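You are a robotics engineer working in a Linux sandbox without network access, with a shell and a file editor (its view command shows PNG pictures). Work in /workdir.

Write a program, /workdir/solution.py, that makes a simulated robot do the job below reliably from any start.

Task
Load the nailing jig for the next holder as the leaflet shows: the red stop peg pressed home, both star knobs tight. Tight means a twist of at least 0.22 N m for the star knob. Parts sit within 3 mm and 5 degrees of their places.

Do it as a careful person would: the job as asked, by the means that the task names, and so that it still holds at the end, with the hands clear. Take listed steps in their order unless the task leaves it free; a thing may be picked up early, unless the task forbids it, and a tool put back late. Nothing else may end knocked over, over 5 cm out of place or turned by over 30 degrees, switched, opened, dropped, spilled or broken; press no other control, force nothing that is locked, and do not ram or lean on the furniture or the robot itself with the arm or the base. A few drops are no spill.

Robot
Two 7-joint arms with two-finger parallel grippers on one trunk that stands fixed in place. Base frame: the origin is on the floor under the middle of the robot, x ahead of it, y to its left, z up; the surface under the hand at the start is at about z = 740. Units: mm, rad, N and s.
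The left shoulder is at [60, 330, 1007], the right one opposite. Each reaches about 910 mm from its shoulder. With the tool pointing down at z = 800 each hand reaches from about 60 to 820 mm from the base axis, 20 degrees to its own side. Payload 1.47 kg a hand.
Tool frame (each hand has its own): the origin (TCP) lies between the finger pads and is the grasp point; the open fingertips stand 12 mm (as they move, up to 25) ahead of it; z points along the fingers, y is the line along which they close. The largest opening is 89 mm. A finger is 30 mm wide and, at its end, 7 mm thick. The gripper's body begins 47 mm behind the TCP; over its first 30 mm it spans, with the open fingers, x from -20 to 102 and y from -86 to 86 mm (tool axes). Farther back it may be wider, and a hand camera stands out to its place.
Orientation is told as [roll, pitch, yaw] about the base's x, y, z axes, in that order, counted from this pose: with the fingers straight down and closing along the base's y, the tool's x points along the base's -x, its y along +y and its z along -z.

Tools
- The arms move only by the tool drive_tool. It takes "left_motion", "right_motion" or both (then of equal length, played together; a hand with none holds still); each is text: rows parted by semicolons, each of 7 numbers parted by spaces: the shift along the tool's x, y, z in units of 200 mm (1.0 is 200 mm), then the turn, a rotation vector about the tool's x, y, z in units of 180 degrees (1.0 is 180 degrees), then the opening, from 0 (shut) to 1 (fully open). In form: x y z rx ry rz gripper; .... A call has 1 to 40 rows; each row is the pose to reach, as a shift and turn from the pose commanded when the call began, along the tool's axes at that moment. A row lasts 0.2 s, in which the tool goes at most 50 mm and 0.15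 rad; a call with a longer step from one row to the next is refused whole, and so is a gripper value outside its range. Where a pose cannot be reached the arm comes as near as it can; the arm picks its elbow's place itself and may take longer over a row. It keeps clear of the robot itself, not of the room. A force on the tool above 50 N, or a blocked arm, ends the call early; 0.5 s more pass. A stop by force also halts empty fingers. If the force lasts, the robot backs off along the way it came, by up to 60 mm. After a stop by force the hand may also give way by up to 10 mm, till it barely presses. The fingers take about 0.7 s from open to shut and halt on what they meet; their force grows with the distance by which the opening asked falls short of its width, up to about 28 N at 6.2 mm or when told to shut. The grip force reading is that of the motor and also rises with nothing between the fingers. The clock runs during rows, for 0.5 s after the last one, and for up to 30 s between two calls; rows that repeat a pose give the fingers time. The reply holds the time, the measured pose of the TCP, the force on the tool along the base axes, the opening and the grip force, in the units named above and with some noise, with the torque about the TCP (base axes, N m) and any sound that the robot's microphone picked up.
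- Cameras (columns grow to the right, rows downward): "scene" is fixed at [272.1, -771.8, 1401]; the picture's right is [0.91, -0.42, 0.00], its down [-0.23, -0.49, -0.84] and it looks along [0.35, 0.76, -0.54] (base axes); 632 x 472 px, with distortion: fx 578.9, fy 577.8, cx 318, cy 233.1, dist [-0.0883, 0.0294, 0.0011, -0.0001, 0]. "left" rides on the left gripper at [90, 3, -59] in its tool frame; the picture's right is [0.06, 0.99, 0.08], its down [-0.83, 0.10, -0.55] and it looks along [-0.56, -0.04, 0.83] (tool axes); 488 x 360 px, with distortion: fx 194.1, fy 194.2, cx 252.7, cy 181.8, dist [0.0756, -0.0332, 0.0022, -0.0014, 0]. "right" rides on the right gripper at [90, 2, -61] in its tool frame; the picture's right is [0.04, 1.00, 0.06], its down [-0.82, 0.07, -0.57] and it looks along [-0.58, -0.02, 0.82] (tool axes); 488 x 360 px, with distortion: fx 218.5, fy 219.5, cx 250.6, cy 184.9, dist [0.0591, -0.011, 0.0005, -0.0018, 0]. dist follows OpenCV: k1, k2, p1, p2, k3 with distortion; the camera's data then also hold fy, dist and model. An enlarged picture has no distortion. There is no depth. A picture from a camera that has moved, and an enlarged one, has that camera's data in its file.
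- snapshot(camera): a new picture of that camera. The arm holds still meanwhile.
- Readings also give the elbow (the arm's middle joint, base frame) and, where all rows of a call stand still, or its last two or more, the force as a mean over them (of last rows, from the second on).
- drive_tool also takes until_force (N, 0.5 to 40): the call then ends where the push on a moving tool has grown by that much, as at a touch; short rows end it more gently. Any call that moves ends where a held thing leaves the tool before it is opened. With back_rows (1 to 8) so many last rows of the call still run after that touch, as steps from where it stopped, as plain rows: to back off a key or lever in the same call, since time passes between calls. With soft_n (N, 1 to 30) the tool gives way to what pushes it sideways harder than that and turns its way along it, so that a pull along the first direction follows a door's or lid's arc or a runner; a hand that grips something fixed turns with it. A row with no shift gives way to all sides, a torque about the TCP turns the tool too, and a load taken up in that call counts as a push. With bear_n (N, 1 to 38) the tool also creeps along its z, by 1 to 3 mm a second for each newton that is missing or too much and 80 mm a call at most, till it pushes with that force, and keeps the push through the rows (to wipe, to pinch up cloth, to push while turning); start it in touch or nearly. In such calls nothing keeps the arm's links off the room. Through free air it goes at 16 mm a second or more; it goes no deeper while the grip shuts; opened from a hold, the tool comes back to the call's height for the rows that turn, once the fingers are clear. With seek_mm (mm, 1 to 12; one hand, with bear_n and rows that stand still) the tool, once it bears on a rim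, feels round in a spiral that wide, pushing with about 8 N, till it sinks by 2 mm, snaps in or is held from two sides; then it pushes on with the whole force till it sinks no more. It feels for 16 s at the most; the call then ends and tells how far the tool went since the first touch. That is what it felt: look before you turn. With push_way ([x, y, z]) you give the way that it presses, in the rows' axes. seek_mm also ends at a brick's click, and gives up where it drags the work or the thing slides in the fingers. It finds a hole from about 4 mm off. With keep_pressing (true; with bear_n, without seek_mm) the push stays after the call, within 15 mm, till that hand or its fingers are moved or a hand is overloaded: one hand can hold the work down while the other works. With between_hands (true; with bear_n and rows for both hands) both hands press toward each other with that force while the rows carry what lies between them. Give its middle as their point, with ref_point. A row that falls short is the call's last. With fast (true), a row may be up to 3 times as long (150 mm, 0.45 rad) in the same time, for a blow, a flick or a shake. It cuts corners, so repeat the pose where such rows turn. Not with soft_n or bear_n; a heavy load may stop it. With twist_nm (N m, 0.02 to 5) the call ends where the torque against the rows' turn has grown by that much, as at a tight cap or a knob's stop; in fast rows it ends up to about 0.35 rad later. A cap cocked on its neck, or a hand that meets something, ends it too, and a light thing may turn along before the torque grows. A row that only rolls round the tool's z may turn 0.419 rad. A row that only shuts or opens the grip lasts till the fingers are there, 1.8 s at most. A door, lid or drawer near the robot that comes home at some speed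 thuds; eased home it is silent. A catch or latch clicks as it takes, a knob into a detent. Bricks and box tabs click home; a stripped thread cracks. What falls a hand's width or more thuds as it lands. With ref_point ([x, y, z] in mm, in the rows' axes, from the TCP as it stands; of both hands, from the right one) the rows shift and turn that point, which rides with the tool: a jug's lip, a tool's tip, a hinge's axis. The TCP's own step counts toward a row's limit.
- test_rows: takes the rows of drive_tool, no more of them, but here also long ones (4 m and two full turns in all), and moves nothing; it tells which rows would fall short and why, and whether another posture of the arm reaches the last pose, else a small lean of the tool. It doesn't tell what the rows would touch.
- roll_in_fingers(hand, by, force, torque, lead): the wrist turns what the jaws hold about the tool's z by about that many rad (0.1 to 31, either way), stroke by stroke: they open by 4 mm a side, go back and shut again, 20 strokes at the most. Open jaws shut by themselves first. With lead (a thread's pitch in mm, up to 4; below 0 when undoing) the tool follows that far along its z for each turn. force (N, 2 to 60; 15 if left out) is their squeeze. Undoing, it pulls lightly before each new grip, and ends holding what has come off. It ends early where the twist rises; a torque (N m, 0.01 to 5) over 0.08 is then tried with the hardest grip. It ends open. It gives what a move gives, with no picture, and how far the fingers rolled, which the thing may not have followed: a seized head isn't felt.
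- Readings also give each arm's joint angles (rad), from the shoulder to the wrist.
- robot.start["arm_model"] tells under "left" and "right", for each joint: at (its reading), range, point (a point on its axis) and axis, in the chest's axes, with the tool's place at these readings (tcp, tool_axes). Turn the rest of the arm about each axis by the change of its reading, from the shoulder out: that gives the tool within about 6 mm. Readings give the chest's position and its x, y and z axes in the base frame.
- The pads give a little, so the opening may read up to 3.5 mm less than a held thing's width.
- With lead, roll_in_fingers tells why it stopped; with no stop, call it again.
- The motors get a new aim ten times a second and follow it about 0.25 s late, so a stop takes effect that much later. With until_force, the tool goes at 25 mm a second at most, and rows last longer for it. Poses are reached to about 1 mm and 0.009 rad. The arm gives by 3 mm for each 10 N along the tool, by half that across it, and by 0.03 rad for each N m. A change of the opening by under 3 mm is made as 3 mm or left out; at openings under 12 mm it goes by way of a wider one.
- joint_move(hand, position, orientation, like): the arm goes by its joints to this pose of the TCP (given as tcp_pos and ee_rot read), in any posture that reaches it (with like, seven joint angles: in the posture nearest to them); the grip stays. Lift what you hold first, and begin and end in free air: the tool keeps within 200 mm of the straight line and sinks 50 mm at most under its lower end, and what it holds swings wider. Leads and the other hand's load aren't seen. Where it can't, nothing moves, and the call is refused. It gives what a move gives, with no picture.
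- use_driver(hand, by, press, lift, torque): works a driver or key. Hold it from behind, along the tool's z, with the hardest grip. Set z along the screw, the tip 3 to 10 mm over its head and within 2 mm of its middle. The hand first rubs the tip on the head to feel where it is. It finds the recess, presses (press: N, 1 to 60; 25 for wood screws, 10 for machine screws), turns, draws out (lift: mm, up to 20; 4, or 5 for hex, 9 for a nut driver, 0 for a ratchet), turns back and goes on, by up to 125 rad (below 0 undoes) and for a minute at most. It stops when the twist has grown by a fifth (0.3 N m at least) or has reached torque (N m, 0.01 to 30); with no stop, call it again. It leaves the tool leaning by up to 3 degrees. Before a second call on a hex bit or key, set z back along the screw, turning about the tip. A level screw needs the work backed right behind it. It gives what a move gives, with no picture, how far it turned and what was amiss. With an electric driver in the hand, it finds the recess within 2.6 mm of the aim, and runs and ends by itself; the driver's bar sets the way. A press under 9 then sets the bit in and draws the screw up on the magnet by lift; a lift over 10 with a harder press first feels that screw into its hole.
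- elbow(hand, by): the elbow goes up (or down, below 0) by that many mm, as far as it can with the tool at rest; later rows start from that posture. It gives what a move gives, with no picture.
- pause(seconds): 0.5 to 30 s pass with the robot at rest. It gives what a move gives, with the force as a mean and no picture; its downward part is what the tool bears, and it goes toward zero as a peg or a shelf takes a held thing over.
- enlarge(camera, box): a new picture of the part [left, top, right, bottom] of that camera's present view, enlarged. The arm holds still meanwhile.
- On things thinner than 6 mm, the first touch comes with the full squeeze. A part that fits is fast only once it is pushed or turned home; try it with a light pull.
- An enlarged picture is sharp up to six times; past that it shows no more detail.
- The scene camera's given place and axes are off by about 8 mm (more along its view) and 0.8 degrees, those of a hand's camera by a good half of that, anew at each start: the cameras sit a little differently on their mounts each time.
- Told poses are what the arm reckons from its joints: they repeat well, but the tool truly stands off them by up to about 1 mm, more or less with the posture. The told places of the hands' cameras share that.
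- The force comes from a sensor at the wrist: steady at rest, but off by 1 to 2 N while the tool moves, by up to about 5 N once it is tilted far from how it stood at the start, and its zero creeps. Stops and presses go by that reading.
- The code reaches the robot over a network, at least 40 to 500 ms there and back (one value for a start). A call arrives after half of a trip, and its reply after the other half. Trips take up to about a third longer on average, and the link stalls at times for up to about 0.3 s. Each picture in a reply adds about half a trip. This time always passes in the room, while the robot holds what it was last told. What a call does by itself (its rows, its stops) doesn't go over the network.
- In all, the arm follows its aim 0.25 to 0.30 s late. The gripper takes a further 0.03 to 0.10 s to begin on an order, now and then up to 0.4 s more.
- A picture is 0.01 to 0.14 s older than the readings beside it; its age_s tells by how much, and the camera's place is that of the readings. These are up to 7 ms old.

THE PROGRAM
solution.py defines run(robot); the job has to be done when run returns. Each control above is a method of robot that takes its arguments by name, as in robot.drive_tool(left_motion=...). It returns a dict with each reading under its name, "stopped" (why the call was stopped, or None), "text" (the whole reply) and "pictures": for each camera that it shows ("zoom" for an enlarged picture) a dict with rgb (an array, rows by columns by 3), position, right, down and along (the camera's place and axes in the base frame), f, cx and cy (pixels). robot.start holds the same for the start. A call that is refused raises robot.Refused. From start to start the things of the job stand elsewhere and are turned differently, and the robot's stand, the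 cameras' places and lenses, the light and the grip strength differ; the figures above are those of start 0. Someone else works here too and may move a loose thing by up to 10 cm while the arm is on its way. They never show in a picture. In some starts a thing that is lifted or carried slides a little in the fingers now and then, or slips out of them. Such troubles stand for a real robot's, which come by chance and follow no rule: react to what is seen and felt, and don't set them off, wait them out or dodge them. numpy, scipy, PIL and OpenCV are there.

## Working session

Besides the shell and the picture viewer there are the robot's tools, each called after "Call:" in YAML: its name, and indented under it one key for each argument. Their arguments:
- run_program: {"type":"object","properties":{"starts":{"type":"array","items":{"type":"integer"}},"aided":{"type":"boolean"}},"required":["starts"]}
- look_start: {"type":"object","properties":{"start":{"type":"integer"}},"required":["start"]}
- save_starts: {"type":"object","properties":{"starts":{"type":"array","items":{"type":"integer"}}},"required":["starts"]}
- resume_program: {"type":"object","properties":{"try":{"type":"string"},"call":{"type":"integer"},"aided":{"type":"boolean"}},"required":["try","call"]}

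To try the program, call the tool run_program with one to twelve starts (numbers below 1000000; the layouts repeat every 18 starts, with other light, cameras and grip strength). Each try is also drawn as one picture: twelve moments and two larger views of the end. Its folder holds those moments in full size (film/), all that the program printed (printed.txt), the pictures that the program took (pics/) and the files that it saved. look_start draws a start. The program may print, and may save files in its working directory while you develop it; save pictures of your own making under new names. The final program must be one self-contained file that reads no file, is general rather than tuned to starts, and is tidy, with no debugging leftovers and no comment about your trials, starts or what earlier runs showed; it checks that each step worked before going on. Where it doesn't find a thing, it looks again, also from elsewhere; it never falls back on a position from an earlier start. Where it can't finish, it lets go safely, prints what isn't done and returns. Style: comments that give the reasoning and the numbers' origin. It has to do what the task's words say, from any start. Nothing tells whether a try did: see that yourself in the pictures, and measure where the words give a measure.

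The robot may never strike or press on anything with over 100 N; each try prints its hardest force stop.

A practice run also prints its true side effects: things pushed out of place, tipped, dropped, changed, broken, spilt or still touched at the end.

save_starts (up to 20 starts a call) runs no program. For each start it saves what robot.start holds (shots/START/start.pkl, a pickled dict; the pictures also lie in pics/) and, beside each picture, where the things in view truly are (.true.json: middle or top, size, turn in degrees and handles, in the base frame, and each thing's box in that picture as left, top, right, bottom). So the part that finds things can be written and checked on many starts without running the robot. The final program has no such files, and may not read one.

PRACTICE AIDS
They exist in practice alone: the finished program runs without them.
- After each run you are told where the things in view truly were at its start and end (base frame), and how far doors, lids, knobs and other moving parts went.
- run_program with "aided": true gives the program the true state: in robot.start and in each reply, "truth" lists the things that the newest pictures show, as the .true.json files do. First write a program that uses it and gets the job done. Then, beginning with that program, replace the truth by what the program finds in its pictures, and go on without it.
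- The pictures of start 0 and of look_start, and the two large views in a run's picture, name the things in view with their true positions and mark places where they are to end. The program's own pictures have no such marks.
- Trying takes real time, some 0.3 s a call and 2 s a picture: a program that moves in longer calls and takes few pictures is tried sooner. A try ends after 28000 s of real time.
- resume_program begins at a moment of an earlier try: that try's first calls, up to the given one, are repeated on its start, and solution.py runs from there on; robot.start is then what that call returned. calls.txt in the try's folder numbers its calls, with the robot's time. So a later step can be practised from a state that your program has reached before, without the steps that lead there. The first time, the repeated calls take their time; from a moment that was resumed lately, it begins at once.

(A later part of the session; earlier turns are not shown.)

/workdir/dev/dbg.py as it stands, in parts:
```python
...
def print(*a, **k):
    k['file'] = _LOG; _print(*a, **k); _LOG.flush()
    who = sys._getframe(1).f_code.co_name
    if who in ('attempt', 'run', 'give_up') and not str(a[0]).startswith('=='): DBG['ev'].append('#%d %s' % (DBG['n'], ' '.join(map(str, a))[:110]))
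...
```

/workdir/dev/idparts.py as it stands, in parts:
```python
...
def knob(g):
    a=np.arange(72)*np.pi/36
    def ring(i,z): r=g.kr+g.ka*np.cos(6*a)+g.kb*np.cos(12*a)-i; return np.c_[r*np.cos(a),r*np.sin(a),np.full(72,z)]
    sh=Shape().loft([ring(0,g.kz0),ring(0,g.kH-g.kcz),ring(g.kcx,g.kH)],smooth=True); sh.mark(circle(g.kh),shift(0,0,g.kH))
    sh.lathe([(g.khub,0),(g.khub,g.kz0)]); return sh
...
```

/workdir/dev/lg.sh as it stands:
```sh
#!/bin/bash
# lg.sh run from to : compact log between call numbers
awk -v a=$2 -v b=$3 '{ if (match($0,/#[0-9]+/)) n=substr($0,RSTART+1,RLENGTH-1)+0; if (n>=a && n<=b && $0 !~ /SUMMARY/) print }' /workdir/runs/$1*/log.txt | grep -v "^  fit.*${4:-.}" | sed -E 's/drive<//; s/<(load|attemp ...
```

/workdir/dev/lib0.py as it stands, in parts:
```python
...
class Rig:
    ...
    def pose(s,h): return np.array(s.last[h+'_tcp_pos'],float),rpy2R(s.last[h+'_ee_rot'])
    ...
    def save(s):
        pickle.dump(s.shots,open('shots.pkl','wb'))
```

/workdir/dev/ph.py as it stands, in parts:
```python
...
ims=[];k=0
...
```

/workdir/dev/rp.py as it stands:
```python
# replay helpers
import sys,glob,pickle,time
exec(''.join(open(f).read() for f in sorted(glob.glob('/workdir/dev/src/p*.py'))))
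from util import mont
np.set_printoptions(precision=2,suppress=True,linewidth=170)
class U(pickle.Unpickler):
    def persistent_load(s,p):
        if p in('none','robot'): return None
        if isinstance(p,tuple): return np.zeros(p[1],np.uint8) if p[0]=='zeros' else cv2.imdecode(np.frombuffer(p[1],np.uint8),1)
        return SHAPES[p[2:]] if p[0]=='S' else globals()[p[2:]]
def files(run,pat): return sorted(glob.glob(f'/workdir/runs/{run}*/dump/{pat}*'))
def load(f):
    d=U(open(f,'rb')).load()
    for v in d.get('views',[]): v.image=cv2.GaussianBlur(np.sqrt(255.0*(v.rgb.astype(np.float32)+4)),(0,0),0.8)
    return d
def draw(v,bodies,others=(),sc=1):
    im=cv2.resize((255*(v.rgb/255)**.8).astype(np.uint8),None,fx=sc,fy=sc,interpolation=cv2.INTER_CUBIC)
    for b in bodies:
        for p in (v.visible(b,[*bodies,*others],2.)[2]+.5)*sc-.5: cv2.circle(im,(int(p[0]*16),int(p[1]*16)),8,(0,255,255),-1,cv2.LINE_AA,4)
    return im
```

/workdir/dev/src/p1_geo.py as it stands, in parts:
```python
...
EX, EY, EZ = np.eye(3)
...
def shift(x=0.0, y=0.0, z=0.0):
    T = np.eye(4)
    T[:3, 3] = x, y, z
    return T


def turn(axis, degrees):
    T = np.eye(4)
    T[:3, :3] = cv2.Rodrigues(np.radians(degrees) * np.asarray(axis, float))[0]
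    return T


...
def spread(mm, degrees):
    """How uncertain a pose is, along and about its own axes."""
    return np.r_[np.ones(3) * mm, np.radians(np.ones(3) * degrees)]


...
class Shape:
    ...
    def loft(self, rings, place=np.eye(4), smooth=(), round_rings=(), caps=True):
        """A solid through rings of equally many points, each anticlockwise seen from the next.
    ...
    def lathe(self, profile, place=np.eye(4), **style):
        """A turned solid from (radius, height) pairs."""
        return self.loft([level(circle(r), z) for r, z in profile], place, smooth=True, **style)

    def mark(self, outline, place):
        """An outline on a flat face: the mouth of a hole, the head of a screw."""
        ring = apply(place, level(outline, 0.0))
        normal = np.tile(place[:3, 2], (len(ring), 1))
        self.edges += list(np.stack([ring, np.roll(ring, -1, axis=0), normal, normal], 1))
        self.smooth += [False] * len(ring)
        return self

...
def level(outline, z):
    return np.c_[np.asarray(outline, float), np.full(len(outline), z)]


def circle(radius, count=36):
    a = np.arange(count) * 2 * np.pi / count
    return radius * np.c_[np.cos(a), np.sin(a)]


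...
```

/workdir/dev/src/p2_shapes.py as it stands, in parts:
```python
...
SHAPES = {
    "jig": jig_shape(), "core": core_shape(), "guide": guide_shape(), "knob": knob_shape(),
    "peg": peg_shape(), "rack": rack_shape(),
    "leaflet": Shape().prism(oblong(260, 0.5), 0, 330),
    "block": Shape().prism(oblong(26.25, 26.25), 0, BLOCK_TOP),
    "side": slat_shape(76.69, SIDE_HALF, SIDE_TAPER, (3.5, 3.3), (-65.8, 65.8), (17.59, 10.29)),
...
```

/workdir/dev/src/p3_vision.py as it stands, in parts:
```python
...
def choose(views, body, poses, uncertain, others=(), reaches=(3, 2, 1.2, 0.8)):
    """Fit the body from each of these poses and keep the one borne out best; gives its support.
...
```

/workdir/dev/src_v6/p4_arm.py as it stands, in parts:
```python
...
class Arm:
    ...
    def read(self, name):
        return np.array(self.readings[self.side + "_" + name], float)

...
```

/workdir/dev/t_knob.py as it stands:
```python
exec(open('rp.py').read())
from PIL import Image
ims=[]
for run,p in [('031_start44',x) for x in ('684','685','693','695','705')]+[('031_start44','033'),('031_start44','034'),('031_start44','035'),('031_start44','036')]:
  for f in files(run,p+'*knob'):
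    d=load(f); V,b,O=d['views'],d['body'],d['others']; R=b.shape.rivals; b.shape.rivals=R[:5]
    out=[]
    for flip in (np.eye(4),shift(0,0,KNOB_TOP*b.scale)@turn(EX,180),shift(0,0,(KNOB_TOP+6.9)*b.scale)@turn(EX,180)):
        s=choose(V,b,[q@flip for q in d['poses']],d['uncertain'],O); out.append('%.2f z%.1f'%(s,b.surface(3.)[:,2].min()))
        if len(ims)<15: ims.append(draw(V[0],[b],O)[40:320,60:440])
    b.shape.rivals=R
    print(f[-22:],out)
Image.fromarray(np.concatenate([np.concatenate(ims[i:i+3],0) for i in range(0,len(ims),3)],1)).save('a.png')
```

View /workdir/runs/031_start57/film.png

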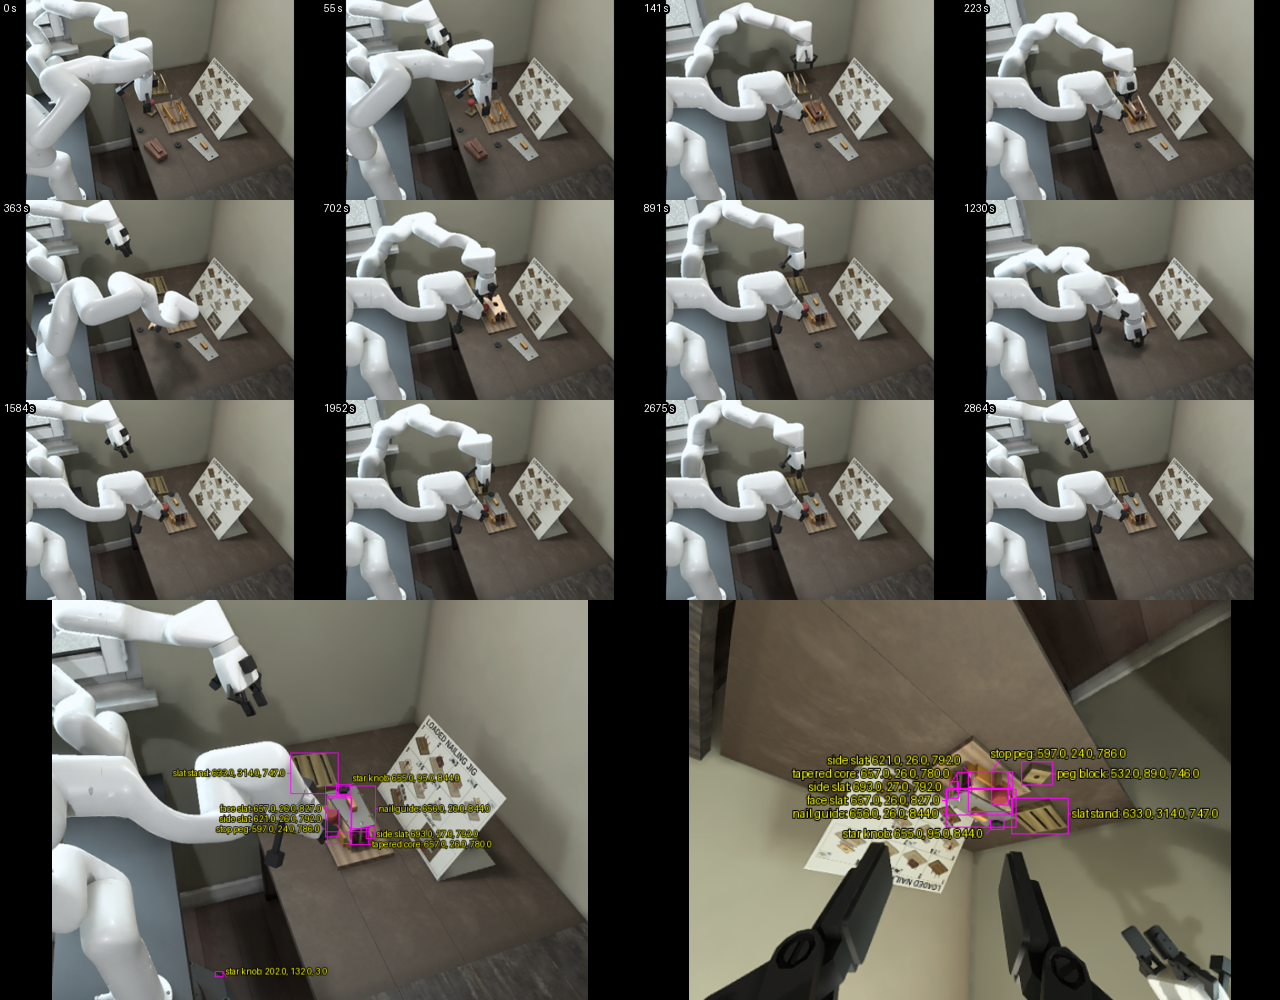

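```bash
cd /workdir/dev; W=170 ./lg.sh 031_start57 478 720 | grep -v "go<scour" | grep -v "swing<\|see .* scour" | head -120
```

```text
 see #478 examine guide 0.75 at [655.7 24.8 828.4] yaw -88.8 moved [-0.27 -0.23 -0.17] [-0.1 -0.02 -0.08] 
 EXAMINE #478 nail guide (array([-0.67, -0.78, 0.1]), '0.2')
== step 8 seat the left knob call #478 cpu 91
 WAY straight ('left', 'cost 0.0', 'w 33.9 op 57.9', 'tips', array([0., 0., 4.]), 'tilt 0 yaw -77') cpu 0.2
 WAY straight None cpu 67.1
 #481 t809 l open_to<pick<fetch [440.5 -22.9 888.6] yaw -76.8 tilt 0.2 F [-1. -0.4 -0.7] op 57.2 
 see #482 sight knob 0.77 at [440.3 -23. 733.8] yaw 44.0 moved [-0.61 -0.26 0.31] [-0.03 0.1 0.57] 
 #483 t814 l go<take<pick [440.4 -23. 797.1] yaw -76.3 tilt 0.1 F [-0.4 -0.3 -0.4] op 57.2 uf5 
 see #485 sight knob 0.82 at [440.2 -23.2 734.3] yaw 44.1 moved [-0.14 -0.05 0.52] [0.01 0.02 0.07] 
 #486 t817 l go<take<pick [440.4 -23.2 792.7] yaw -75.8 tilt 0.2 F [-0.7 -0.1 -0.6] op 57.2 uf5 
 #487 t820 l feel<take<pick [440.4 -23.1 762.7] yaw -75.8 tilt 0.2 F [-0.8 0.1 -0.5] op 57.2 uf5 
 #488 t822 l open_to<take<pick [440.3 -23.2 762.8] yaw -75.8 tilt 0.2 F [-0.6 0.2 -0.5] op 34.0 
 #489 t824 l go<pick<fetch [439.9 -22.8 802.6] yaw -75.8 tilt 0.1 F [-0.9 -0.1 -1.] op 34.0 uf35 
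 WAY placing ('left', 'cost 0.0', 'w 33.9 op 57.9', 'tips', array([0., 0., 4.]), 'tilt 0 yaw -89') cpu 0.0
 #490 t826 l go<travel<visit [440.9 -22.7 896.2] yaw -75.8 tilt 0.4 F [-0.4 -0.2 -0.8] op 34.0 
 #492 t830 l go<_dmeasure<lower [632.9 130.1 895.3] yaw -88.8 tilt 0.5 F [-0.5 -0.2 -0.9] op 34.0 
 #493 t832 l open_to<_dmeasure<lower [632.5 130.1 896.3] yaw -88.8 tilt 0.5 F [-0.5 -0.1 -0.7] op 37.5 heard: thud
 #494 RAISED drive_tool None [632.5 130.1 896.3] it has slipped out of the fingers
Could not seat the left knob: it has slipped out of the fingers.
 #495 t835 l recover<run [632.5 130.1 896.3] yaw -88.8 tilt 0.5 F [-0.3 -0.1 -0.7] op 0.0 {'seconds': 1.5} 
 #496 t838 l go<recover [633. 130.5 945.8] yaw -88.8 tilt 0.4 F [-0.6 -0.3 -0.6] op 0.0 uf10 
== step 8 seat the left knob call #496 cpu 160
 see #508 is_there knob 0.30 at [580.1 258.5 750.2] yaw 22.5 moved [-0.17 -0.54 15.58] [-176.43 -31.16 -0.76] 
 see #520 is_there knob 0.03 at [649.1 -103.6 753.1] yaw 54.7 moved [0.26 -0.34 0.26] [0.04 -0.08 -0.1] 
 see #532 is_there knob 0.15 at [591.4 381.3 761.8] yaw 0.2 moved [-0.86 0.71 0.43] [0.04 0.11 0.02] 
 see #536 sight knob 0.07 at [430.1 -430.7 732.3] yaw 10.7 moved [0.43 0.43 -0.03] [-0.01 -0. 0.18] 
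 see #537 sight knob 0.11 at [400.7 -272.1 732.4] yaw 0.2 moved [-0.02 -0.27 0.02] [-0.02 -0. -0.25] 
 see #538 sight knob 0.09 at [399.4 -415.3 732.3] yaw 30.5 moved [0.18 -0.17 -0.] [0.02 0.02 0.27] 
 see #539 sight knob 0.11 at [397.3 -305.2 732.4] yaw 30.8 moved [0.38 -0.05 -0.01] [0. -0.01 0.17] 
 see #543 sight knob 0.11 at [374.4 142.1 732.3] yaw 71.3 moved [-1.38 5.65 -0.] [0.01 -0.01 -0.29] 
 see #544 sight knob 0.14 at [816.6 -75.8 733.9] yaw 79.9 moved [-0.15 0.33 1.64] [0.01 -0.03 39.59] 
 see #545 sight knob 0.11 at [391.2 211. 732.4] yaw 0.1 moved [0.27 0.65 0.01] [-0.02 0. -0.05] 
 see #546 sight knob 0.09 at [376. 141.5 732.4] yaw -0.3 moved [-0.09 0.19 0.] [0. 0. -0.18] 
 see #580 is_there knob 0.16 at [505.1 115.3 737.2] yaw -134.9 moved [6.68 3.74 -0.78] [-0.07 0.39 10.] 
 see #627 is_there knob 0.49 at [594.2 261.4 747.6] yaw 128.8 moved [0.04 -0.08 0.35] [0.01 0.11 0.01] 
 see #628 is_there knob 0.54 at [642. 292. 745.] yaw -93.4 moved [4.67 1.25 6.28] [-0.05 -0.2 0.03] 
 see #641 is_there knob 0.41 at [386.8 21.1 760.3] yaw 98.6 moved [6.12 -4.6 -5.64] [-0.55 0.53 19.98] 
 see #642 is_there knob 0.57 at [390.3 -187.8 765.] yaw -93.3 moved [0.67 -0.08 0.44] [-0.11 -0.18 -0.02] 
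 see #647 examine guide 0.74 at [656.8 24.7 828.3] yaw -88.6 moved [-0.33 -0.2 -0.01] [-0.06 0.19 0.08] 
 EXAMINE #647 nail guide (array([-1. , -0.98, 0.08]), '0.1')
 WAY straight None cpu 56.9
 WAY straight None cpu 0.0
 WAY roundabout ('right', 'cost 0.0', 'w 33.9 op 57.9', 'tips', array([0., 0., 4.]), 'tilt 0 yaw -30') cpu 20.8
 WAY roundabout None cpu 0.0
 #649 t1147 r open_to<pick<fetch [596.9 -178. 891.1] yaw -30.1 tilt 0.3 F [0. 0.3 -0.5] op 57.5 
 see #650 sight knob 0.70 at [597.3 -179.2 733.5] yaw 29.5 moved [-0.94 -0.9 -0.07] [-0.03 0.01 -0.34] 
 #651 t1152 r go<take<pick [596.9 -178.8 796.3] yaw -30.6 tilt 0.2 F [-0.1 0.4 -0.2] op 57.5 uf5 
 see #652 sight knob 0.77 at [597.6 -179.8 733.6] yaw 29.3 moved [-0.07 -0.69 0.14] [0.11 0.14 -0.28] 
 #653 t1154 r go<take<pick [598.1 -180.2 792.6] yaw -30.6 tilt 0.3 F [0.1 0.5 -0.2] op 57.5 uf5 
 #654 t1157 r feel<take<pick [597.5 -180.5 761.6] yaw -30.6 tilt 0.2 F [0.2 0.2 -0.3] op 57.5 uf5 
 #655 t1159 r open_to<take<pick [597.5 -180.5 761.8] yaw -30.6 tilt 0.2 F [0.1 0.3 -0.2] op 34.0 
 #656 t1162 r go<pick<fetch [598. -180.1 802.2] yaw -30.6 tilt 0.2 F [0. 0.4 -0.6] op 34.0 uf35 
 WAY placing None cpu 0.2
 WAY passing None cpu 3.6
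 #657 t1167 r go<travel<visit [597.2 -179.9 895.8] yaw -30.6 tilt 0.2 F [0.1 0. -0.8] op 34.0 
 #658 t1172 r go<put_down [597.4 -179.8 801.8] yaw -30.6 tilt 0.2 F [0.1 -0.1 -0.1] op 34.0 uf4 
 #659 t1179 r feel<put_down [598.3 -179.5 761.7] yaw -30.6 tilt 0.2 F [0.1 0.2 -0.2] op 34.0 uf4 r31 TOUCH
 #660 t1180 r open_to<release<put_down [598.1 -180.3 761.7] yaw -30.6 tilt 0.2 F [0.3 0. -0.3] op 57.5 
 #661 t1182 r go<release<put_down [598.4 -179.7 801.8] yaw -30.6 tilt 0.2 F [-0.1 0.3 -0.3] op 57.5 
Could not seat the left knob: as it was held it could not be seated.
 #662 t1184 l recover<run [449.8 250. 1069.9] yaw -45.1 tilt 28.2 F [-1.3 0. -1.6] op 0.0 {'seconds': 1.5} 
 #663 t1187 r go<recover [598.2 -179.6 851.7] yaw -30.6 tilt 0.1 F [0.1 0. -0.2] op 57.5 uf10 
== step 8 seat the left knob call #663 cpu 344
 #664 t1188 r go<travel<visit [597.7 -179.1 888.9] yaw -30.6 tilt 0.1 F [0.2 0.2 -0.4] op 57.5 
 see #676 is_there knob 0.48 at [601. -180. 730.8] yaw 27.3 moved [1.45 0.11 -3.66] [0.45 -0.3 0.08] 
 WAY straight None cpu 0.0
 WAY straight ('left', 'cost 2.8', 'w 33.9 op 57.9', 'tips', array([0. , 0. , 9.5]), 'tilt 11 yaw -93') cpu 0.2
 #679 t1218 l open_to<pick<fetch [591.6 -171.7 892.9] yaw -93.4 tilt 10.7 F [-0.8 0. -1.3] op 58.1 
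 see #680 sight knob 0.42 at [599.3 -181. 731.5] yaw 28.3 moved [-1.86 -0.23 0.83] [0.06 0.23 1.05] 
 #681 t1223 l go<take<pick [589.6 -172.1 799.2] yaw -92.4 tilt 10.8 F [-0.7 0.1 -1.] op 58.1 uf5 
 see #682 sight knob 0.37 at [598.5 -181. 733.8] yaw 28.5 moved [-0.61 -0.12 2.38] [-0.05 0.34 0.26] 
 #683 t1225 l go<take<pick [590.6 -173.1 796.7] yaw -92.4 tilt 10.4 F [-0.9 0.1 -1.3] op 58.1 uf5 
 #684 t1228 l feel<take<pick [593.7 -176.3 767.1] yaw -92.4 tilt 10.3 F [-0.6 0. -1.4] op 58.1 uf5 
 #685 t1230 l open_to<take<pick [593.7 -176.4 767.3] yaw -92.4 tilt 10.3 F [-0.7 0. -1.4] op 34.8 
 #686 t1232 l go<pick<fetch [594.1 -176.5 807.2] yaw -92.4 tilt 10.3 F [-0.8 0.1 -1.2] op 34.8 uf35 
 WAY placing ('left', 'cost 2.8', 'w 33.9 op 57.9', 'tips', array([0. , 0. , 9.5]), 'tilt 0 yaw -89') cpu 0.0
 #687 t1234 l go<travel<visit [593.3 -176.4 902.9] yaw -92.4 tilt 10.3 F [-0.7 -0.1 -1.5] op 34.8 
 see #692 measure knob 0.36 at [656.7 91.8 867.8] yaw 41.5 moved [0.44 -0.12 1.06] [0.26 0.16 9.89] 
 #693 t1242 l go<lower [655.1 94.5 881.2] yaw -98.7 tilt 0.3 F [-0.6 0.3 -1.2] op 34.8 uf4 
 see #697 measure knob 0.47 at [654.8 96.2 848.4] yaw 81.4 moved [0.37 2.01 0.24] [6.1 -3.93 50.23] 
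 #698 t1249 l go<lower [655.8 97.1 881.1] yaw -149.3 tilt 6.9 F [-0.4 0.2 -1.3] op 34.8 uf4 
 #699 t1251 l feel<lower [655.8 97. 876.6] yaw -149.2 tilt 6.9 F [-0.6 0.3 -0.1] op 34.8 uf4 r7 TOUCH
 #700 t1257 l engage<lower [653.8 93.3 874.2] yaw -5.4 tilt 7.1 F [-3.7 2.6 5.1] op 34.3 {'bear_n': 5} 
 #701 t1260 l feel<engage<lower [653.9 93.3 874.2] yaw -5.4 tilt 7.1 F [0.1 2.4 -0.9] op 34.3 uf9 r10 TOUCH
 #702 t1261 l go<engage<lower [653.6 93.3 874.2] yaw -5.4 tilt 7.5 F [2.6 1.3 -1.2] op 34.3 
 #703 t1263 l open_to<release [653.2 92.2 874.3] yaw -5.4 tilt 7.1 F [-0.6 0. -0.9] op 58.1 
 #704 t1265 l go<release [648.6 89.5 914.3] yaw -5.5 tilt 7.1 F [-0.6 0. -0.9] op 58.1 
== step 9 tighten the left knob call #704 cpu 360
 #706 t1273 l open_to<tighten [655.2 94.4 901.3] yaw -64.8 tilt 0.1 F [-0.3 0.4 -1.] op 48.1 
 #707 t1274 l go<tighten [655.2 94.4 889.8] yaw -64.8 tilt 0.1 F [-0.5 0.4 -0.8] op 48.1 uf4 
 #708 t1278 l feel<tighten [655.5 94.2 870.2] yaw -64.8 tilt 0.1 F [-0.6 0.4 -0.6] op 48.1 uf4 
 #709 t1279 l open_to<tighten [655.3 94.1 870.3] yaw -64.9 tilt 0.2 F [-1. 0.2 -0.7] op 34.0 
 #710 t1344 l tighten<run [655.2 94.3 866.9] yaw -15.6 tilt 0.9 F [-0.3 0.1 -0.8] op 50.8 {'by': 25.0, 'torque': 0.33, 'lead': np.float64(1.4338533916201208)} fingers rol
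 #711 t1389 l tighten<run [655.4 94.2 866.4] yaw 149.8 tilt 0.4 F [-0.2 0.3 -0.9] op 51.3 {'by': 25.0, 'torque': 0.33, 'lead': np.float64(1.4338533916201208)} fingers rol
 #712 t1390 l open_to<tighten [655.4 94.2 866.4] yaw 149.8 tilt 0.4 F [-0.2 0.2 -0.9] op 48.1 
 #713 t1392 l go<tighten [655.7 94.6 906.7] yaw 149.8 tilt 0.4 F [-0.3 0.1 -0.7] op 48.1 
 see #716 examine knob 0.71 at [654.7 94.5 835.4] yaw -135.0 moved [1.01 0.65 -6.34] [0.03 -0.66 49.74] 
 EXAMINE #716 left knob (array([0.06, -0.23, -0.18]), '0.4')
== step 10 seat the right knob call #716 cpu 362
 WAY straight None cpu 0.0
 WAY roundabout None cpu 0.0
Could not seat the right knob: no hand can get at it as it lies.
 #717 t1398 l recover<run [655.7 94.6 906.3] yaw 149.8 tilt 0.4 F [-0.1 -0.1 -1.] op 48.1 {'seconds': 1.5} 
 #718 t1400 l go<recover [655.4 93.7 956.6] yaw 149.8 tilt 0.4 F [-0.1 0.1 -1.1] op 48.1 uf10 
== step 10 seat the right knob call #718 cpu 362
```

```bash
cd /workdir/dev; python t_knob.py; grep -h "SLIP\|left the tool" ../runs/02[5-8]*/log.txt ../runs/030*/log.txt | grep SUMMARY | cut -c1-300
```

```text
ump/684_sight_knob.pkl ['0.69 z746.3', '0.53 z749.6', '0.46 z752.7']
ump/685_sight_knob.pkl ['0.65 z747.8', '0.58 z746.4', '0.35 z754.2']
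ump/693_sight_knob.pkl ['0.75 z744.1', '0.65 z746.6', '0.52 z750.6']
ump/695_sight_knob.pkl ['0.71 z743.4', '0.55 z745.9', '0.59 z749.9']
p/705_measure_knob.pkl ['0.64 z14.6', '0.21 z13.5', '0.51 z8.6']
ump/035_sight_knob.pkl ['0.21 z746.9', '0.18 z747.0', '0.16 z755.1']
ump/036_sight_knob.pkl ['0.14 z750.3', '0.12 z748.6', '0.11 z755.1']
== SUMMARY steps 14 #343 SLIP at [ 498. -101.  802.] | #343 Could not seat the right knob: it has slipped out of the fingers. | #428 The jig is loaded. || core 0.62/0.6/0.3; far si 0.62/0.6/0.2; near s 0.68/0.7/0.2; face s 0.59/0.9/1.3; stop p 0.64/5.9/0.4; stop p 0.64/0.3/1.5; nail g 0.75/0.9/0.2; 
== SUMMARY steps 14 #209 SLIP at [512.  14. 977.] | #209 Could not seat the stop peg: it has slipped out of the fingers. | #450 The jig is loaded. || core 0.59/0.5/0.2; far si 0.53/1.1/0.4; near s 0.56/0.8/0.6; face s 0.62/1.3/0.7; face s 0.65/1.2/0.2; stop p 0.75/8.3/0.4; stop p 0.66/0.2/0.4; nail 
== SUMMARY steps 14 #54 SLIP at [ 560. -251.  942.] | #54 Could not seat the core: it has slipped out of the fingers. | #162 SLIP at [618. 274. 849.] | #162 Could not seat the near side slat: it has slipped out of the fingers. | #263 Could not seat the face slat: it has slid too far to be seated in 
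== SUMMARY steps 3 #91 SLIP at [706.  91. 955.] | #91 Could not seat the far side slat: it has slipped out of the fingers. | #124 Could not seat the far side slat: it is no longer where it was. | #273 Could not seat the far side slat: no hand can get at it as it lies. | #339 Could not seat the far s
== SUMMARY steps 14 #189 Could not seat the face slat: it has slid too far to be seated in the way that was meant. | #195 Could not seat the face slat: as it was held it could not be seated. | #224 SLIP at [ 574. -212.  914.] | #224 Could not seat the face slat: it has slipped out of the fingers. | 
```

View /workdir/dev/a.png

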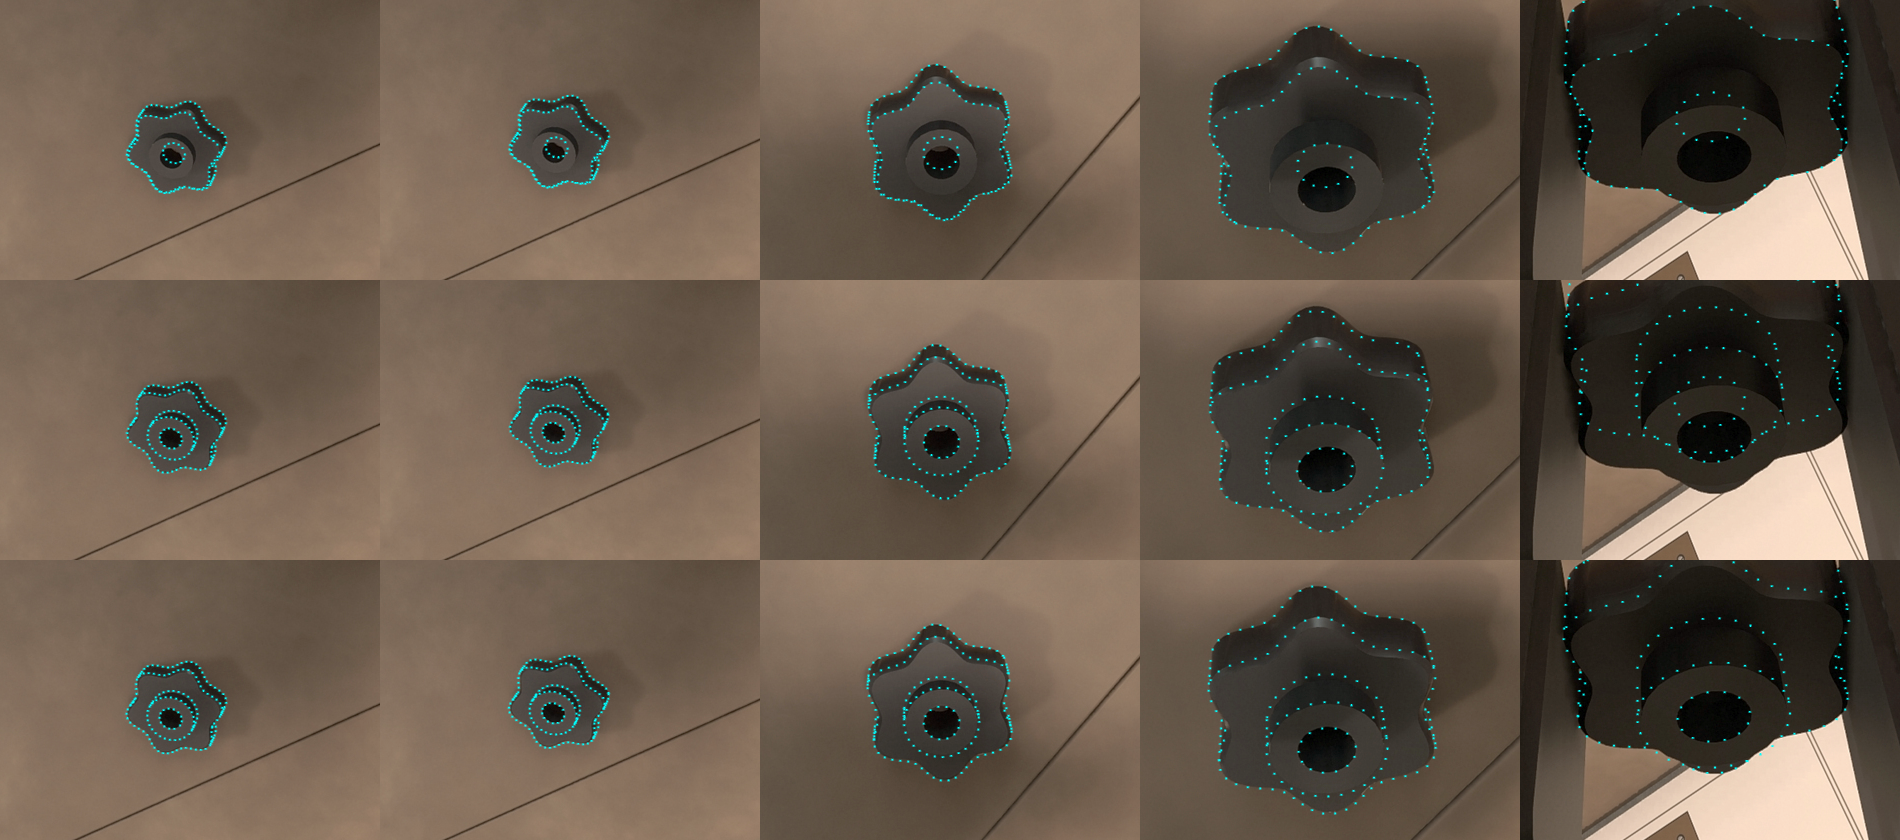

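```bash
cd /workdir/dev; cat > t_knob2.py <<'EOF'
exec(open('rp.py').read())
from PIL import Image
def mk(h=6.9,r=9.0,ci=0.0,cz=1.2,top=17.1,hole=4.28,w=1,ti=.88,tz=1.2):
    def star(inset, z):
        radius = 17.28 + 1.83 * np.cos(np.arange(72) * np.pi / 6) - inset
        return level(radius[:, None] * circle(1.0, 72), z)
    if ci: shape = Shape().loft([star(ci, h), star(0,h+cz), star(0, top - tz), star(ti, top)], smooth=True, round_rings=(1,2))
    else: shape = Shape().loft([star(0, h), star(0, top - tz), star(ti, top)], smooth=True, round_rings=(1,))
    shape.lathe([(r, 0), (r, h)])
    for _ in range(w): shape.mark(circle(hole), shift(0,0,top)).mark(circle(hole), turn(EX, 180))
    return shape
D=[]
for p in ('684','685','693','695','705','710'):
  for f in files('031_start44',p+'*knob'):
    d=load(f); V,b,O=d['views'],d['body'],d['others']; R=b.shape.rivals; b.shape.rivals=R[:5]
    choose(V,b,d['poses'],d['uncertain'],O); b.shape.rivals=R
    D.append((V,b,O,b.pose@shift(0,0,24*b.scale)@turn(EX,180)))
def ev(show=False,**k):
    S=mk(**k); out=[]; ims=[]
    for V,b,O,P in D:
        b.shape=S
        out.append(choose(V,b,[P,P@shift(0,0,1.5)],spread(3,3),O,(2,1.2,.8,.6)))
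        if show: ims.append(draw(V[0],[b],O))
    if show: Image.fromarray(np.concatenate([np.concatenate(ims[i:i+3],1) for i in (0,len(ims)-3)],0)).save('a.png')
    return np.array(out)
if __name__=='__main__':
    k=dict(h=6.9,r=9.0,ci=.88,cz=1.2,hole=4.28)
    for it in range(2):
      for n,vals in (('h',np.arange(5,9.1,.5)),('ci',(0,.4,.88,1.2)),('r',(8.5,8.75,9,9.25)),('cz',(.8,1.2,1.6))):
        rs=[]
        for v in vals:
            r=ev(**{**k,n:v}); rs.append(r.mean()); print(n,v,r,'%.3f'%r.mean())
        k[n]=vals[int(np.argmax(rs))]
    print(k); ev(True,**k)
EOF
python t_knob2.py
```

```text
h 5.0 [0.62 0.59 0.67 0.67 0.58 0.58] 0.619
h 5.5 [0.64 0.63 0.68 0.66 0.69 0.68] 0.666
h 6.0 [0.65 0.66 0.63 0.67 0.7  0.72] 0.671
h 6.5 [0.62 0.6  0.66 0.66 0.68 0.67] 0.648
h 7.0 [0.58 0.6  0.66 0.61 0.56 0.57] 0.597
h 7.5 [0.55 0.57 0.59 0.53 0.46 0.42] 0.519
h 8.0 [0.51 0.52 0.55 0.52 0.39 0.39] 0.480
h 8.5 [0.46 0.47 0.52 0.49 0.41 0.39] 0.458
h 9.0 [0.41 0.44 0.51 0.44 0.43 0.43] 0.444
ci 0 [0.54 0.42 0.59 0.74 0.7  0.68] 0.611
ci 0.4 [0.66 0.63 0.68 0.71 0.7  0.71] 0.681
ci 0.88 [0.65 0.66 0.63 0.67 0.7  0.72] 0.671
ci 1.2 [0.54 0.53 0.58 0.63 0.67 0.66] 0.598
r 8.5 [0.71 0.71 0.71 0.75 0.7  0.69] 0.711
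r 8.75 [0.74 0.73 0.78 0.77 0.74 0.73] 0.747
r 9 [0.66 0.63 0.68 0.71 0.7  0.71] 0.681
r 9.25 [0.59 0.56 0.6  0.62 0.67 0.68] 0.620
cz 0.8 [0.73 0.72 0.79 0.76 0.73 0.73] 0.742
cz 1.2 [0.74 0.73 0.78 0.77 0.74 0.73] 0.747
cz 1.6 [0.73 0.71 0.79 0.76 0.73 0.73] 0.740
h 5.0 [0.65 0.65 0.76 0.63 0.62 0.6 ] 0.654
h 5.5 [0.73 0.72 0.77 0.77 0.71 0.72] 0.739
h 6.0 [0.74 0.73 0.78 0.77 0.74 0.73] 0.747
h 6.5 [0.7  0.68 0.69 0.71 0.63 0.64] 0.677
h 7.0 [0.6  0.59 0.63 0.73 0.58 0.54] 0.612
h 7.5 [0.6  0.57 0.7  0.7  0.49 0.47] 0.588
h 8.0 [0.57 0.56 0.66 0.6  0.46 0.45] 0.551
h 8.5 [0.53 0.53 0.59 0.55 0.46 0.43] 0.514
h 9.0 [0.47 0.47 0.55 0.54 0.46 0.43] 0.486
ci 0 [0.67 0.52 0.73 0.75 0.68 0.64] 0.664
ci 0.4 [0.74 0.73 0.78 0.77 0.74 0.73] 0.747
ci 0.88 [0.76 0.72 0.83 0.76 0.76 0.76] 0.766
ci 1.2 [0.64 0.64 0.74 0.75 0.76 0.74] 0.711
r 8.5 [0.79 0.77 0.83 0.75 0.76 0.76] 0.777
r 8.75 [0.76 0.72 0.83 0.76 0.76 0.76] 0.766
r 9 [0.65 0.66 0.63 0.67 0.7  0.72] 0.671
r 9.25 [0.58 0.59 0.63 0.58 0.63 0.64] 0.608
cz 0.8 [0.77 0.78 0.82 0.77 0.74 0.75] 0.771
cz 1.2 [0.79 0.77 0.83 0.75 0.76 0.76] 0.777
cz 1.6 [0.79 0.77 0.83 0.76 0.75 0.74] 0.773
{'h': np.float64(6.0), 'r': 8.5, 'ci': 0.88, 'cz': 1.2, 'hole': 4.28}
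```

View /workdir/dev/a.png

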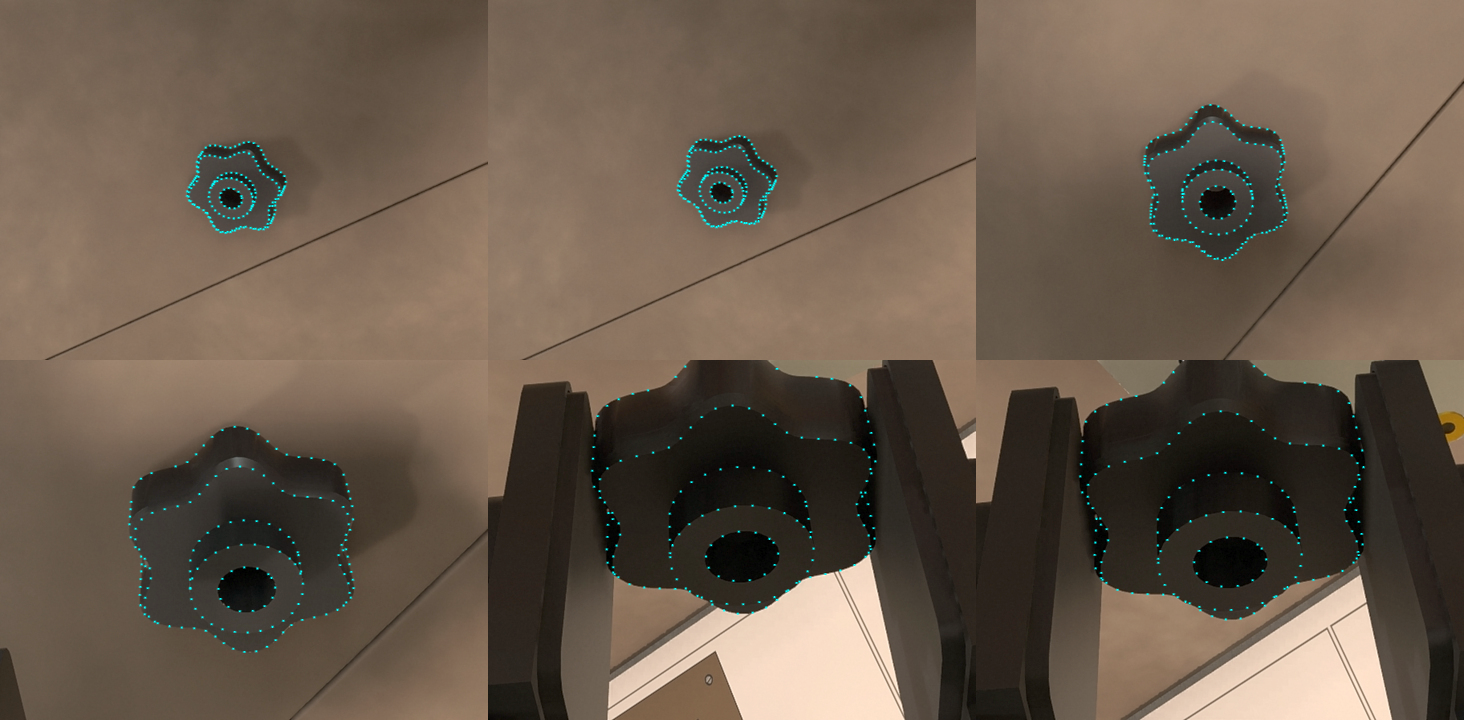

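```bash
cd /workdir/dev; cat > t_knob3.py <<'EOF'
__name__='x'
exec(open('t_knob2.py').read())
import random
random.seed(1)
fs=random.sample([f for f in glob.glob('/workdir/runs/030*/dump/*knob.pkl') if 'relief' not in f],70)
flip=lambda b:shift(0,0,23.1*b.scale)@turn(EX,180)
old=SHAPES['knob']; old.rivals=old.rivals[:5]
S={w:mk(6.0,8.6,.88,1.2,w=w) for w in (1,3)}
def both(V,b,O,P,unc):
    r=[]
    for w in S:
        b.shape=S[w]
        r+= [choose(V,b,[P],unc,O), max(choose(V,b,[P@m],unc,O) for m in (flip(b),shift(0,0,17.1*b.scale)@turn(EX,180)))]
    return np.array(r)
for V,b,O,P in D: print('FLIPPED',both(V,b,O,P,spread(2.5,2)))
R=[]
for f in fs:
    d=load(f); V,b,O=d['views'],d['body'],d['others']
    s=choose(V,b,d['poses'],d['uncertain'],O)
    if s<.4: continue
    r=both(V,b,O,b.pose,d['uncertain']); print(f[14:],'%.2f'%s,r); R.append(np.r_[s,r])
R=np.array(R); print(R.mean(0),R.min(0),(R[:,1]-R[:,2]).min(),(R[:,3]-R[:,4]).min())
EOF
python t_knob3.py
```

```text
FLIPPED [0.76 0.7  0.79 0.62]
FLIPPED [0.78 0.7  0.79 0.62]
FLIPPED [0.83 0.75 0.83 0.68]
FLIPPED [0.76 0.71 0.77 0.67]
FLIPPED [0.77 0.66 0.76 0.57]
FLIPPED [0.76 0.67 0.76 0.61]
030_start54/dump/350_measure_knob.pkl 0.60 [0.57 0.43 0.6  0.37]
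030_start59/dump/281_sight_knob.pkl 0.78 [0.8  0.57 0.8  0.5 ]
030_start56/dump/345_measure_knob.pkl 0.59 [0.61 0.45 0.66 0.42]
030_start58/dump/032_sight_knob.pkl 0.77 [0.78 0.55 0.78 0.5 ]
030_start54/dump/308_measure_knob.pkl 0.67 [0.68 0.48 0.7  0.44]
030_start53/dump/340_examine_knob.pkl 0.73 [0.73 0.49 0.76 0.45]
030_start53/dump/347_sight_knob.pkl 0.79 [0.78 0.56 0.79 0.5 ]
030_start53/dump/304_sight_knob.pkl 0.78 [0.78 0.54 0.8  0.49]
030_start52/dump/305_sight_knob.pkl 0.75 [0.77 0.55 0.79 0.5 ]
030_start55/dump/486_examine_knob.pkl 0.76 [0.78 0.49 0.78 0.44]
030_start56/dump/340_measure_knob.pkl 0.64 [0.68 0.46 0.7  0.41]
030_start53/dump/316_measure_knob.pkl 0.75 [0.77 0.52 0.79 0.45]
030_start51/dump/031_sight_knob.pkl 0.80 [0.81 0.57 0.83 0.51]
030_start52/dump/358_measure_knob.pkl 0.68 [0.66 0.47 0.67 0.43]
030_start49/dump/408_examine_knob.pkl 0.74 [0.75 0.5  0.78 0.45]
030_start50/dump/031_sight_knob.pkl 0.78 [0.79 0.56 0.81 0.52]
030_start53/dump/306_sight_knob.pkl 0.77 [0.79 0.58 0.79 0.52]
030_start58/dump/358_measure_knob.pkl 0.67 [0.72 0.56 0.74 0.52]
030_start58/dump/337_examine_knob.pkl 0.74 [0.74 0.5  0.78 0.45]
030_start56/dump/288_sight_knob.pkl 0.79 [0.79 0.57 0.79 0.51]
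030_start60/dump/343_measure_knob.pkl 0.70 [0.7  0.5  0.72 0.44]
030_start59/dump/319_sight_knob.pkl 0.76 [0.76 0.55 0.78 0.49]
030_start51/dump/1126_examine_knob.pkl 0.71 [0.72 0.45 0.74 0.41]
030_start51/dump/1067_measure_knob.pkl 0.74 [0.72 0.5  0.75 0.43]
030_start51/dump/1092_sight_knob.pkl 0.77 [0.75 0.55 0.77 0.51]
030_start59/dump/031_sight_knob.pkl 0.84 [0.84 0.58 0.86 0.5 ]
030_start55/dump/415_measure_knob.pkl 0.75 [0.76 0.53 0.78 0.46]
030_start49/dump/344_sight_knob.pkl 0.77 [0.77 0.55 0.78 0.5 ]
030_start57/dump/327_sight_knob.pkl 0.71 [0.73 0.52 0.73 0.47]
030_start58/dump/402_examine_knob.pkl 0.76 [0.77 0.5  0.8  0.44]
030_start56/dump/298_measure_knob.pkl 0.74 [0.75 0.55 0.79 0.47]
030_start57/dump/323_examine_knob.pkl 0.77 [0.79 0.53 0.81 0.47]
030_start55/dump/440_sight_knob.pkl 0.75 [0.74 0.55 0.76 0.49]
030_start59/dump/369_examine_knob.pkl 0.61 [0.66 0.41 0.71 0.36]
030_start58/dump/299_sight_knob.pkl 0.80 [0.79 0.58 0.81 0.52]
030_start58/dump/341_sight_knob.pkl 0.76 [0.74 0.54 0.75 0.48]
030_start56/dump/365_examine_knob.pkl 0.71 [0.71 0.46 0.73 0.4 ]
030_start55/dump/498_examine_knob.pkl 0.65 [0.65 0.46 0.65 0.4 ]
030_start53/dump/382_examine_knob.pkl 0.81 [0.8  0.54 0.82 0.47]
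030_start52/dump/345_sight_knob.pkl 0.74 [0.73 0.53 0.74 0.48]
030_start53/dump/321_measure_knob.pkl 0.74 [0.75 0.53 0.79 0.46]
030_start59/dump/337_measure_knob.pkl 0.64 [0.67 0.49 0.72 0.43]
030_start57/dump/285_sight_knob.pkl 0.79 [0.8  0.58 0.8  0.52]
030_start54/dump/295_sight_knob.pkl 0.77 [0.77 0.54 0.78 0.48]
030_start57/dump/389_examine_knob.pkl 0.66 [0.65 0.45 0.68 0.41]
030_start59/dump/291_measure_knob.pkl 0.73 [0.73 0.51 0.74 0.45]
030_start49/dump/314_measure_knob.pkl 0.64 [0.66 0.45 0.7  0.41]
030_start58/dump/343_sight_knob.pkl 0.78 [0.76 0.6  0.77 0.56]
030_start60/dump/307_measure_knob.pkl 0.77 [0.77 0.51 0.79 0.45]
030_start51/dump/1150_examine_knob.pkl 0.69 [0.7  0.44 0.74 0.39]
030_start56/dump/391_examine_knob.pkl 0.70 [0.72 0.47 0.73 0.41]
030_start60/dump/392_examine_knob.pkl 0.72 [0.74 0.5  0.75 0.43]
030_start52/dump/322_measure_knob.pkl 0.74 [0.74 0.53 0.76 0.46]
030_start49/dump/340_examine_knob.pkl 0.72 [0.72 0.5  0.74 0.44]
030_start51/dump/1052_sight_knob.pkl 0.75 [0.74 0.54 0.75 0.48]
030_start52/dump/408_examine_knob.pkl 0.67 [0.7  0.47 0.7  0.42]
030_start54/dump/333_examine_knob.pkl 0.68 [0.67 0.5  0.71 0.44]
030_start49/dump/382_examine_knob.pkl 0.72 [0.71 0.46 0.74 0.41]
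030_start52/dump/383_examine_knob.pkl 0.72 [0.72 0.5  0.73 0.45]
030_start58/dump/302_sight_knob.pkl 0.81 [0.82 0.61 0.83 0.55]
030_start55/dump/400_sight_knob.pkl 0.79 [0.79 0.55 0.8  0.49]
030_start52/dump/317_measure_knob.pkl 0.73 [0.77 0.52 0.79 0.49]
030_start60/dump/302_measure_knob.pkl 0.72 [0.75 0.48 0.77 0.43]
030_start59/dump/381_examine_knob.pkl 0.73 [0.75 0.48 0.76 0.43]
030_start54/dump/340_sight_knob.pkl 0.71 [0.72 0.52 0.73 0.47]
030_start54/dump/298_sight_knob.pkl 0.75 [0.76 0.58 0.76 0.52]
030_start60/dump/333_sight_knob.pkl 0.73 [0.75 0.56 0.76 0.49]
030_start53/dump/362_measure_knob.pkl 0.68 [0.67 0.44 0.71 0.4 ]
030_start52/dump/032_sight_knob.pkl 0.74 [0.78 0.52 0.82 0.45]
030_start55/dump/474_examine_knob.pkl 0.65 [0.65 0.49 0.65 0.44]
[0.73 0.74 0.52 0.76 0.46] [0.59 0.57 0.41 0.6  0.36] 0.14667818 0.21266589
```

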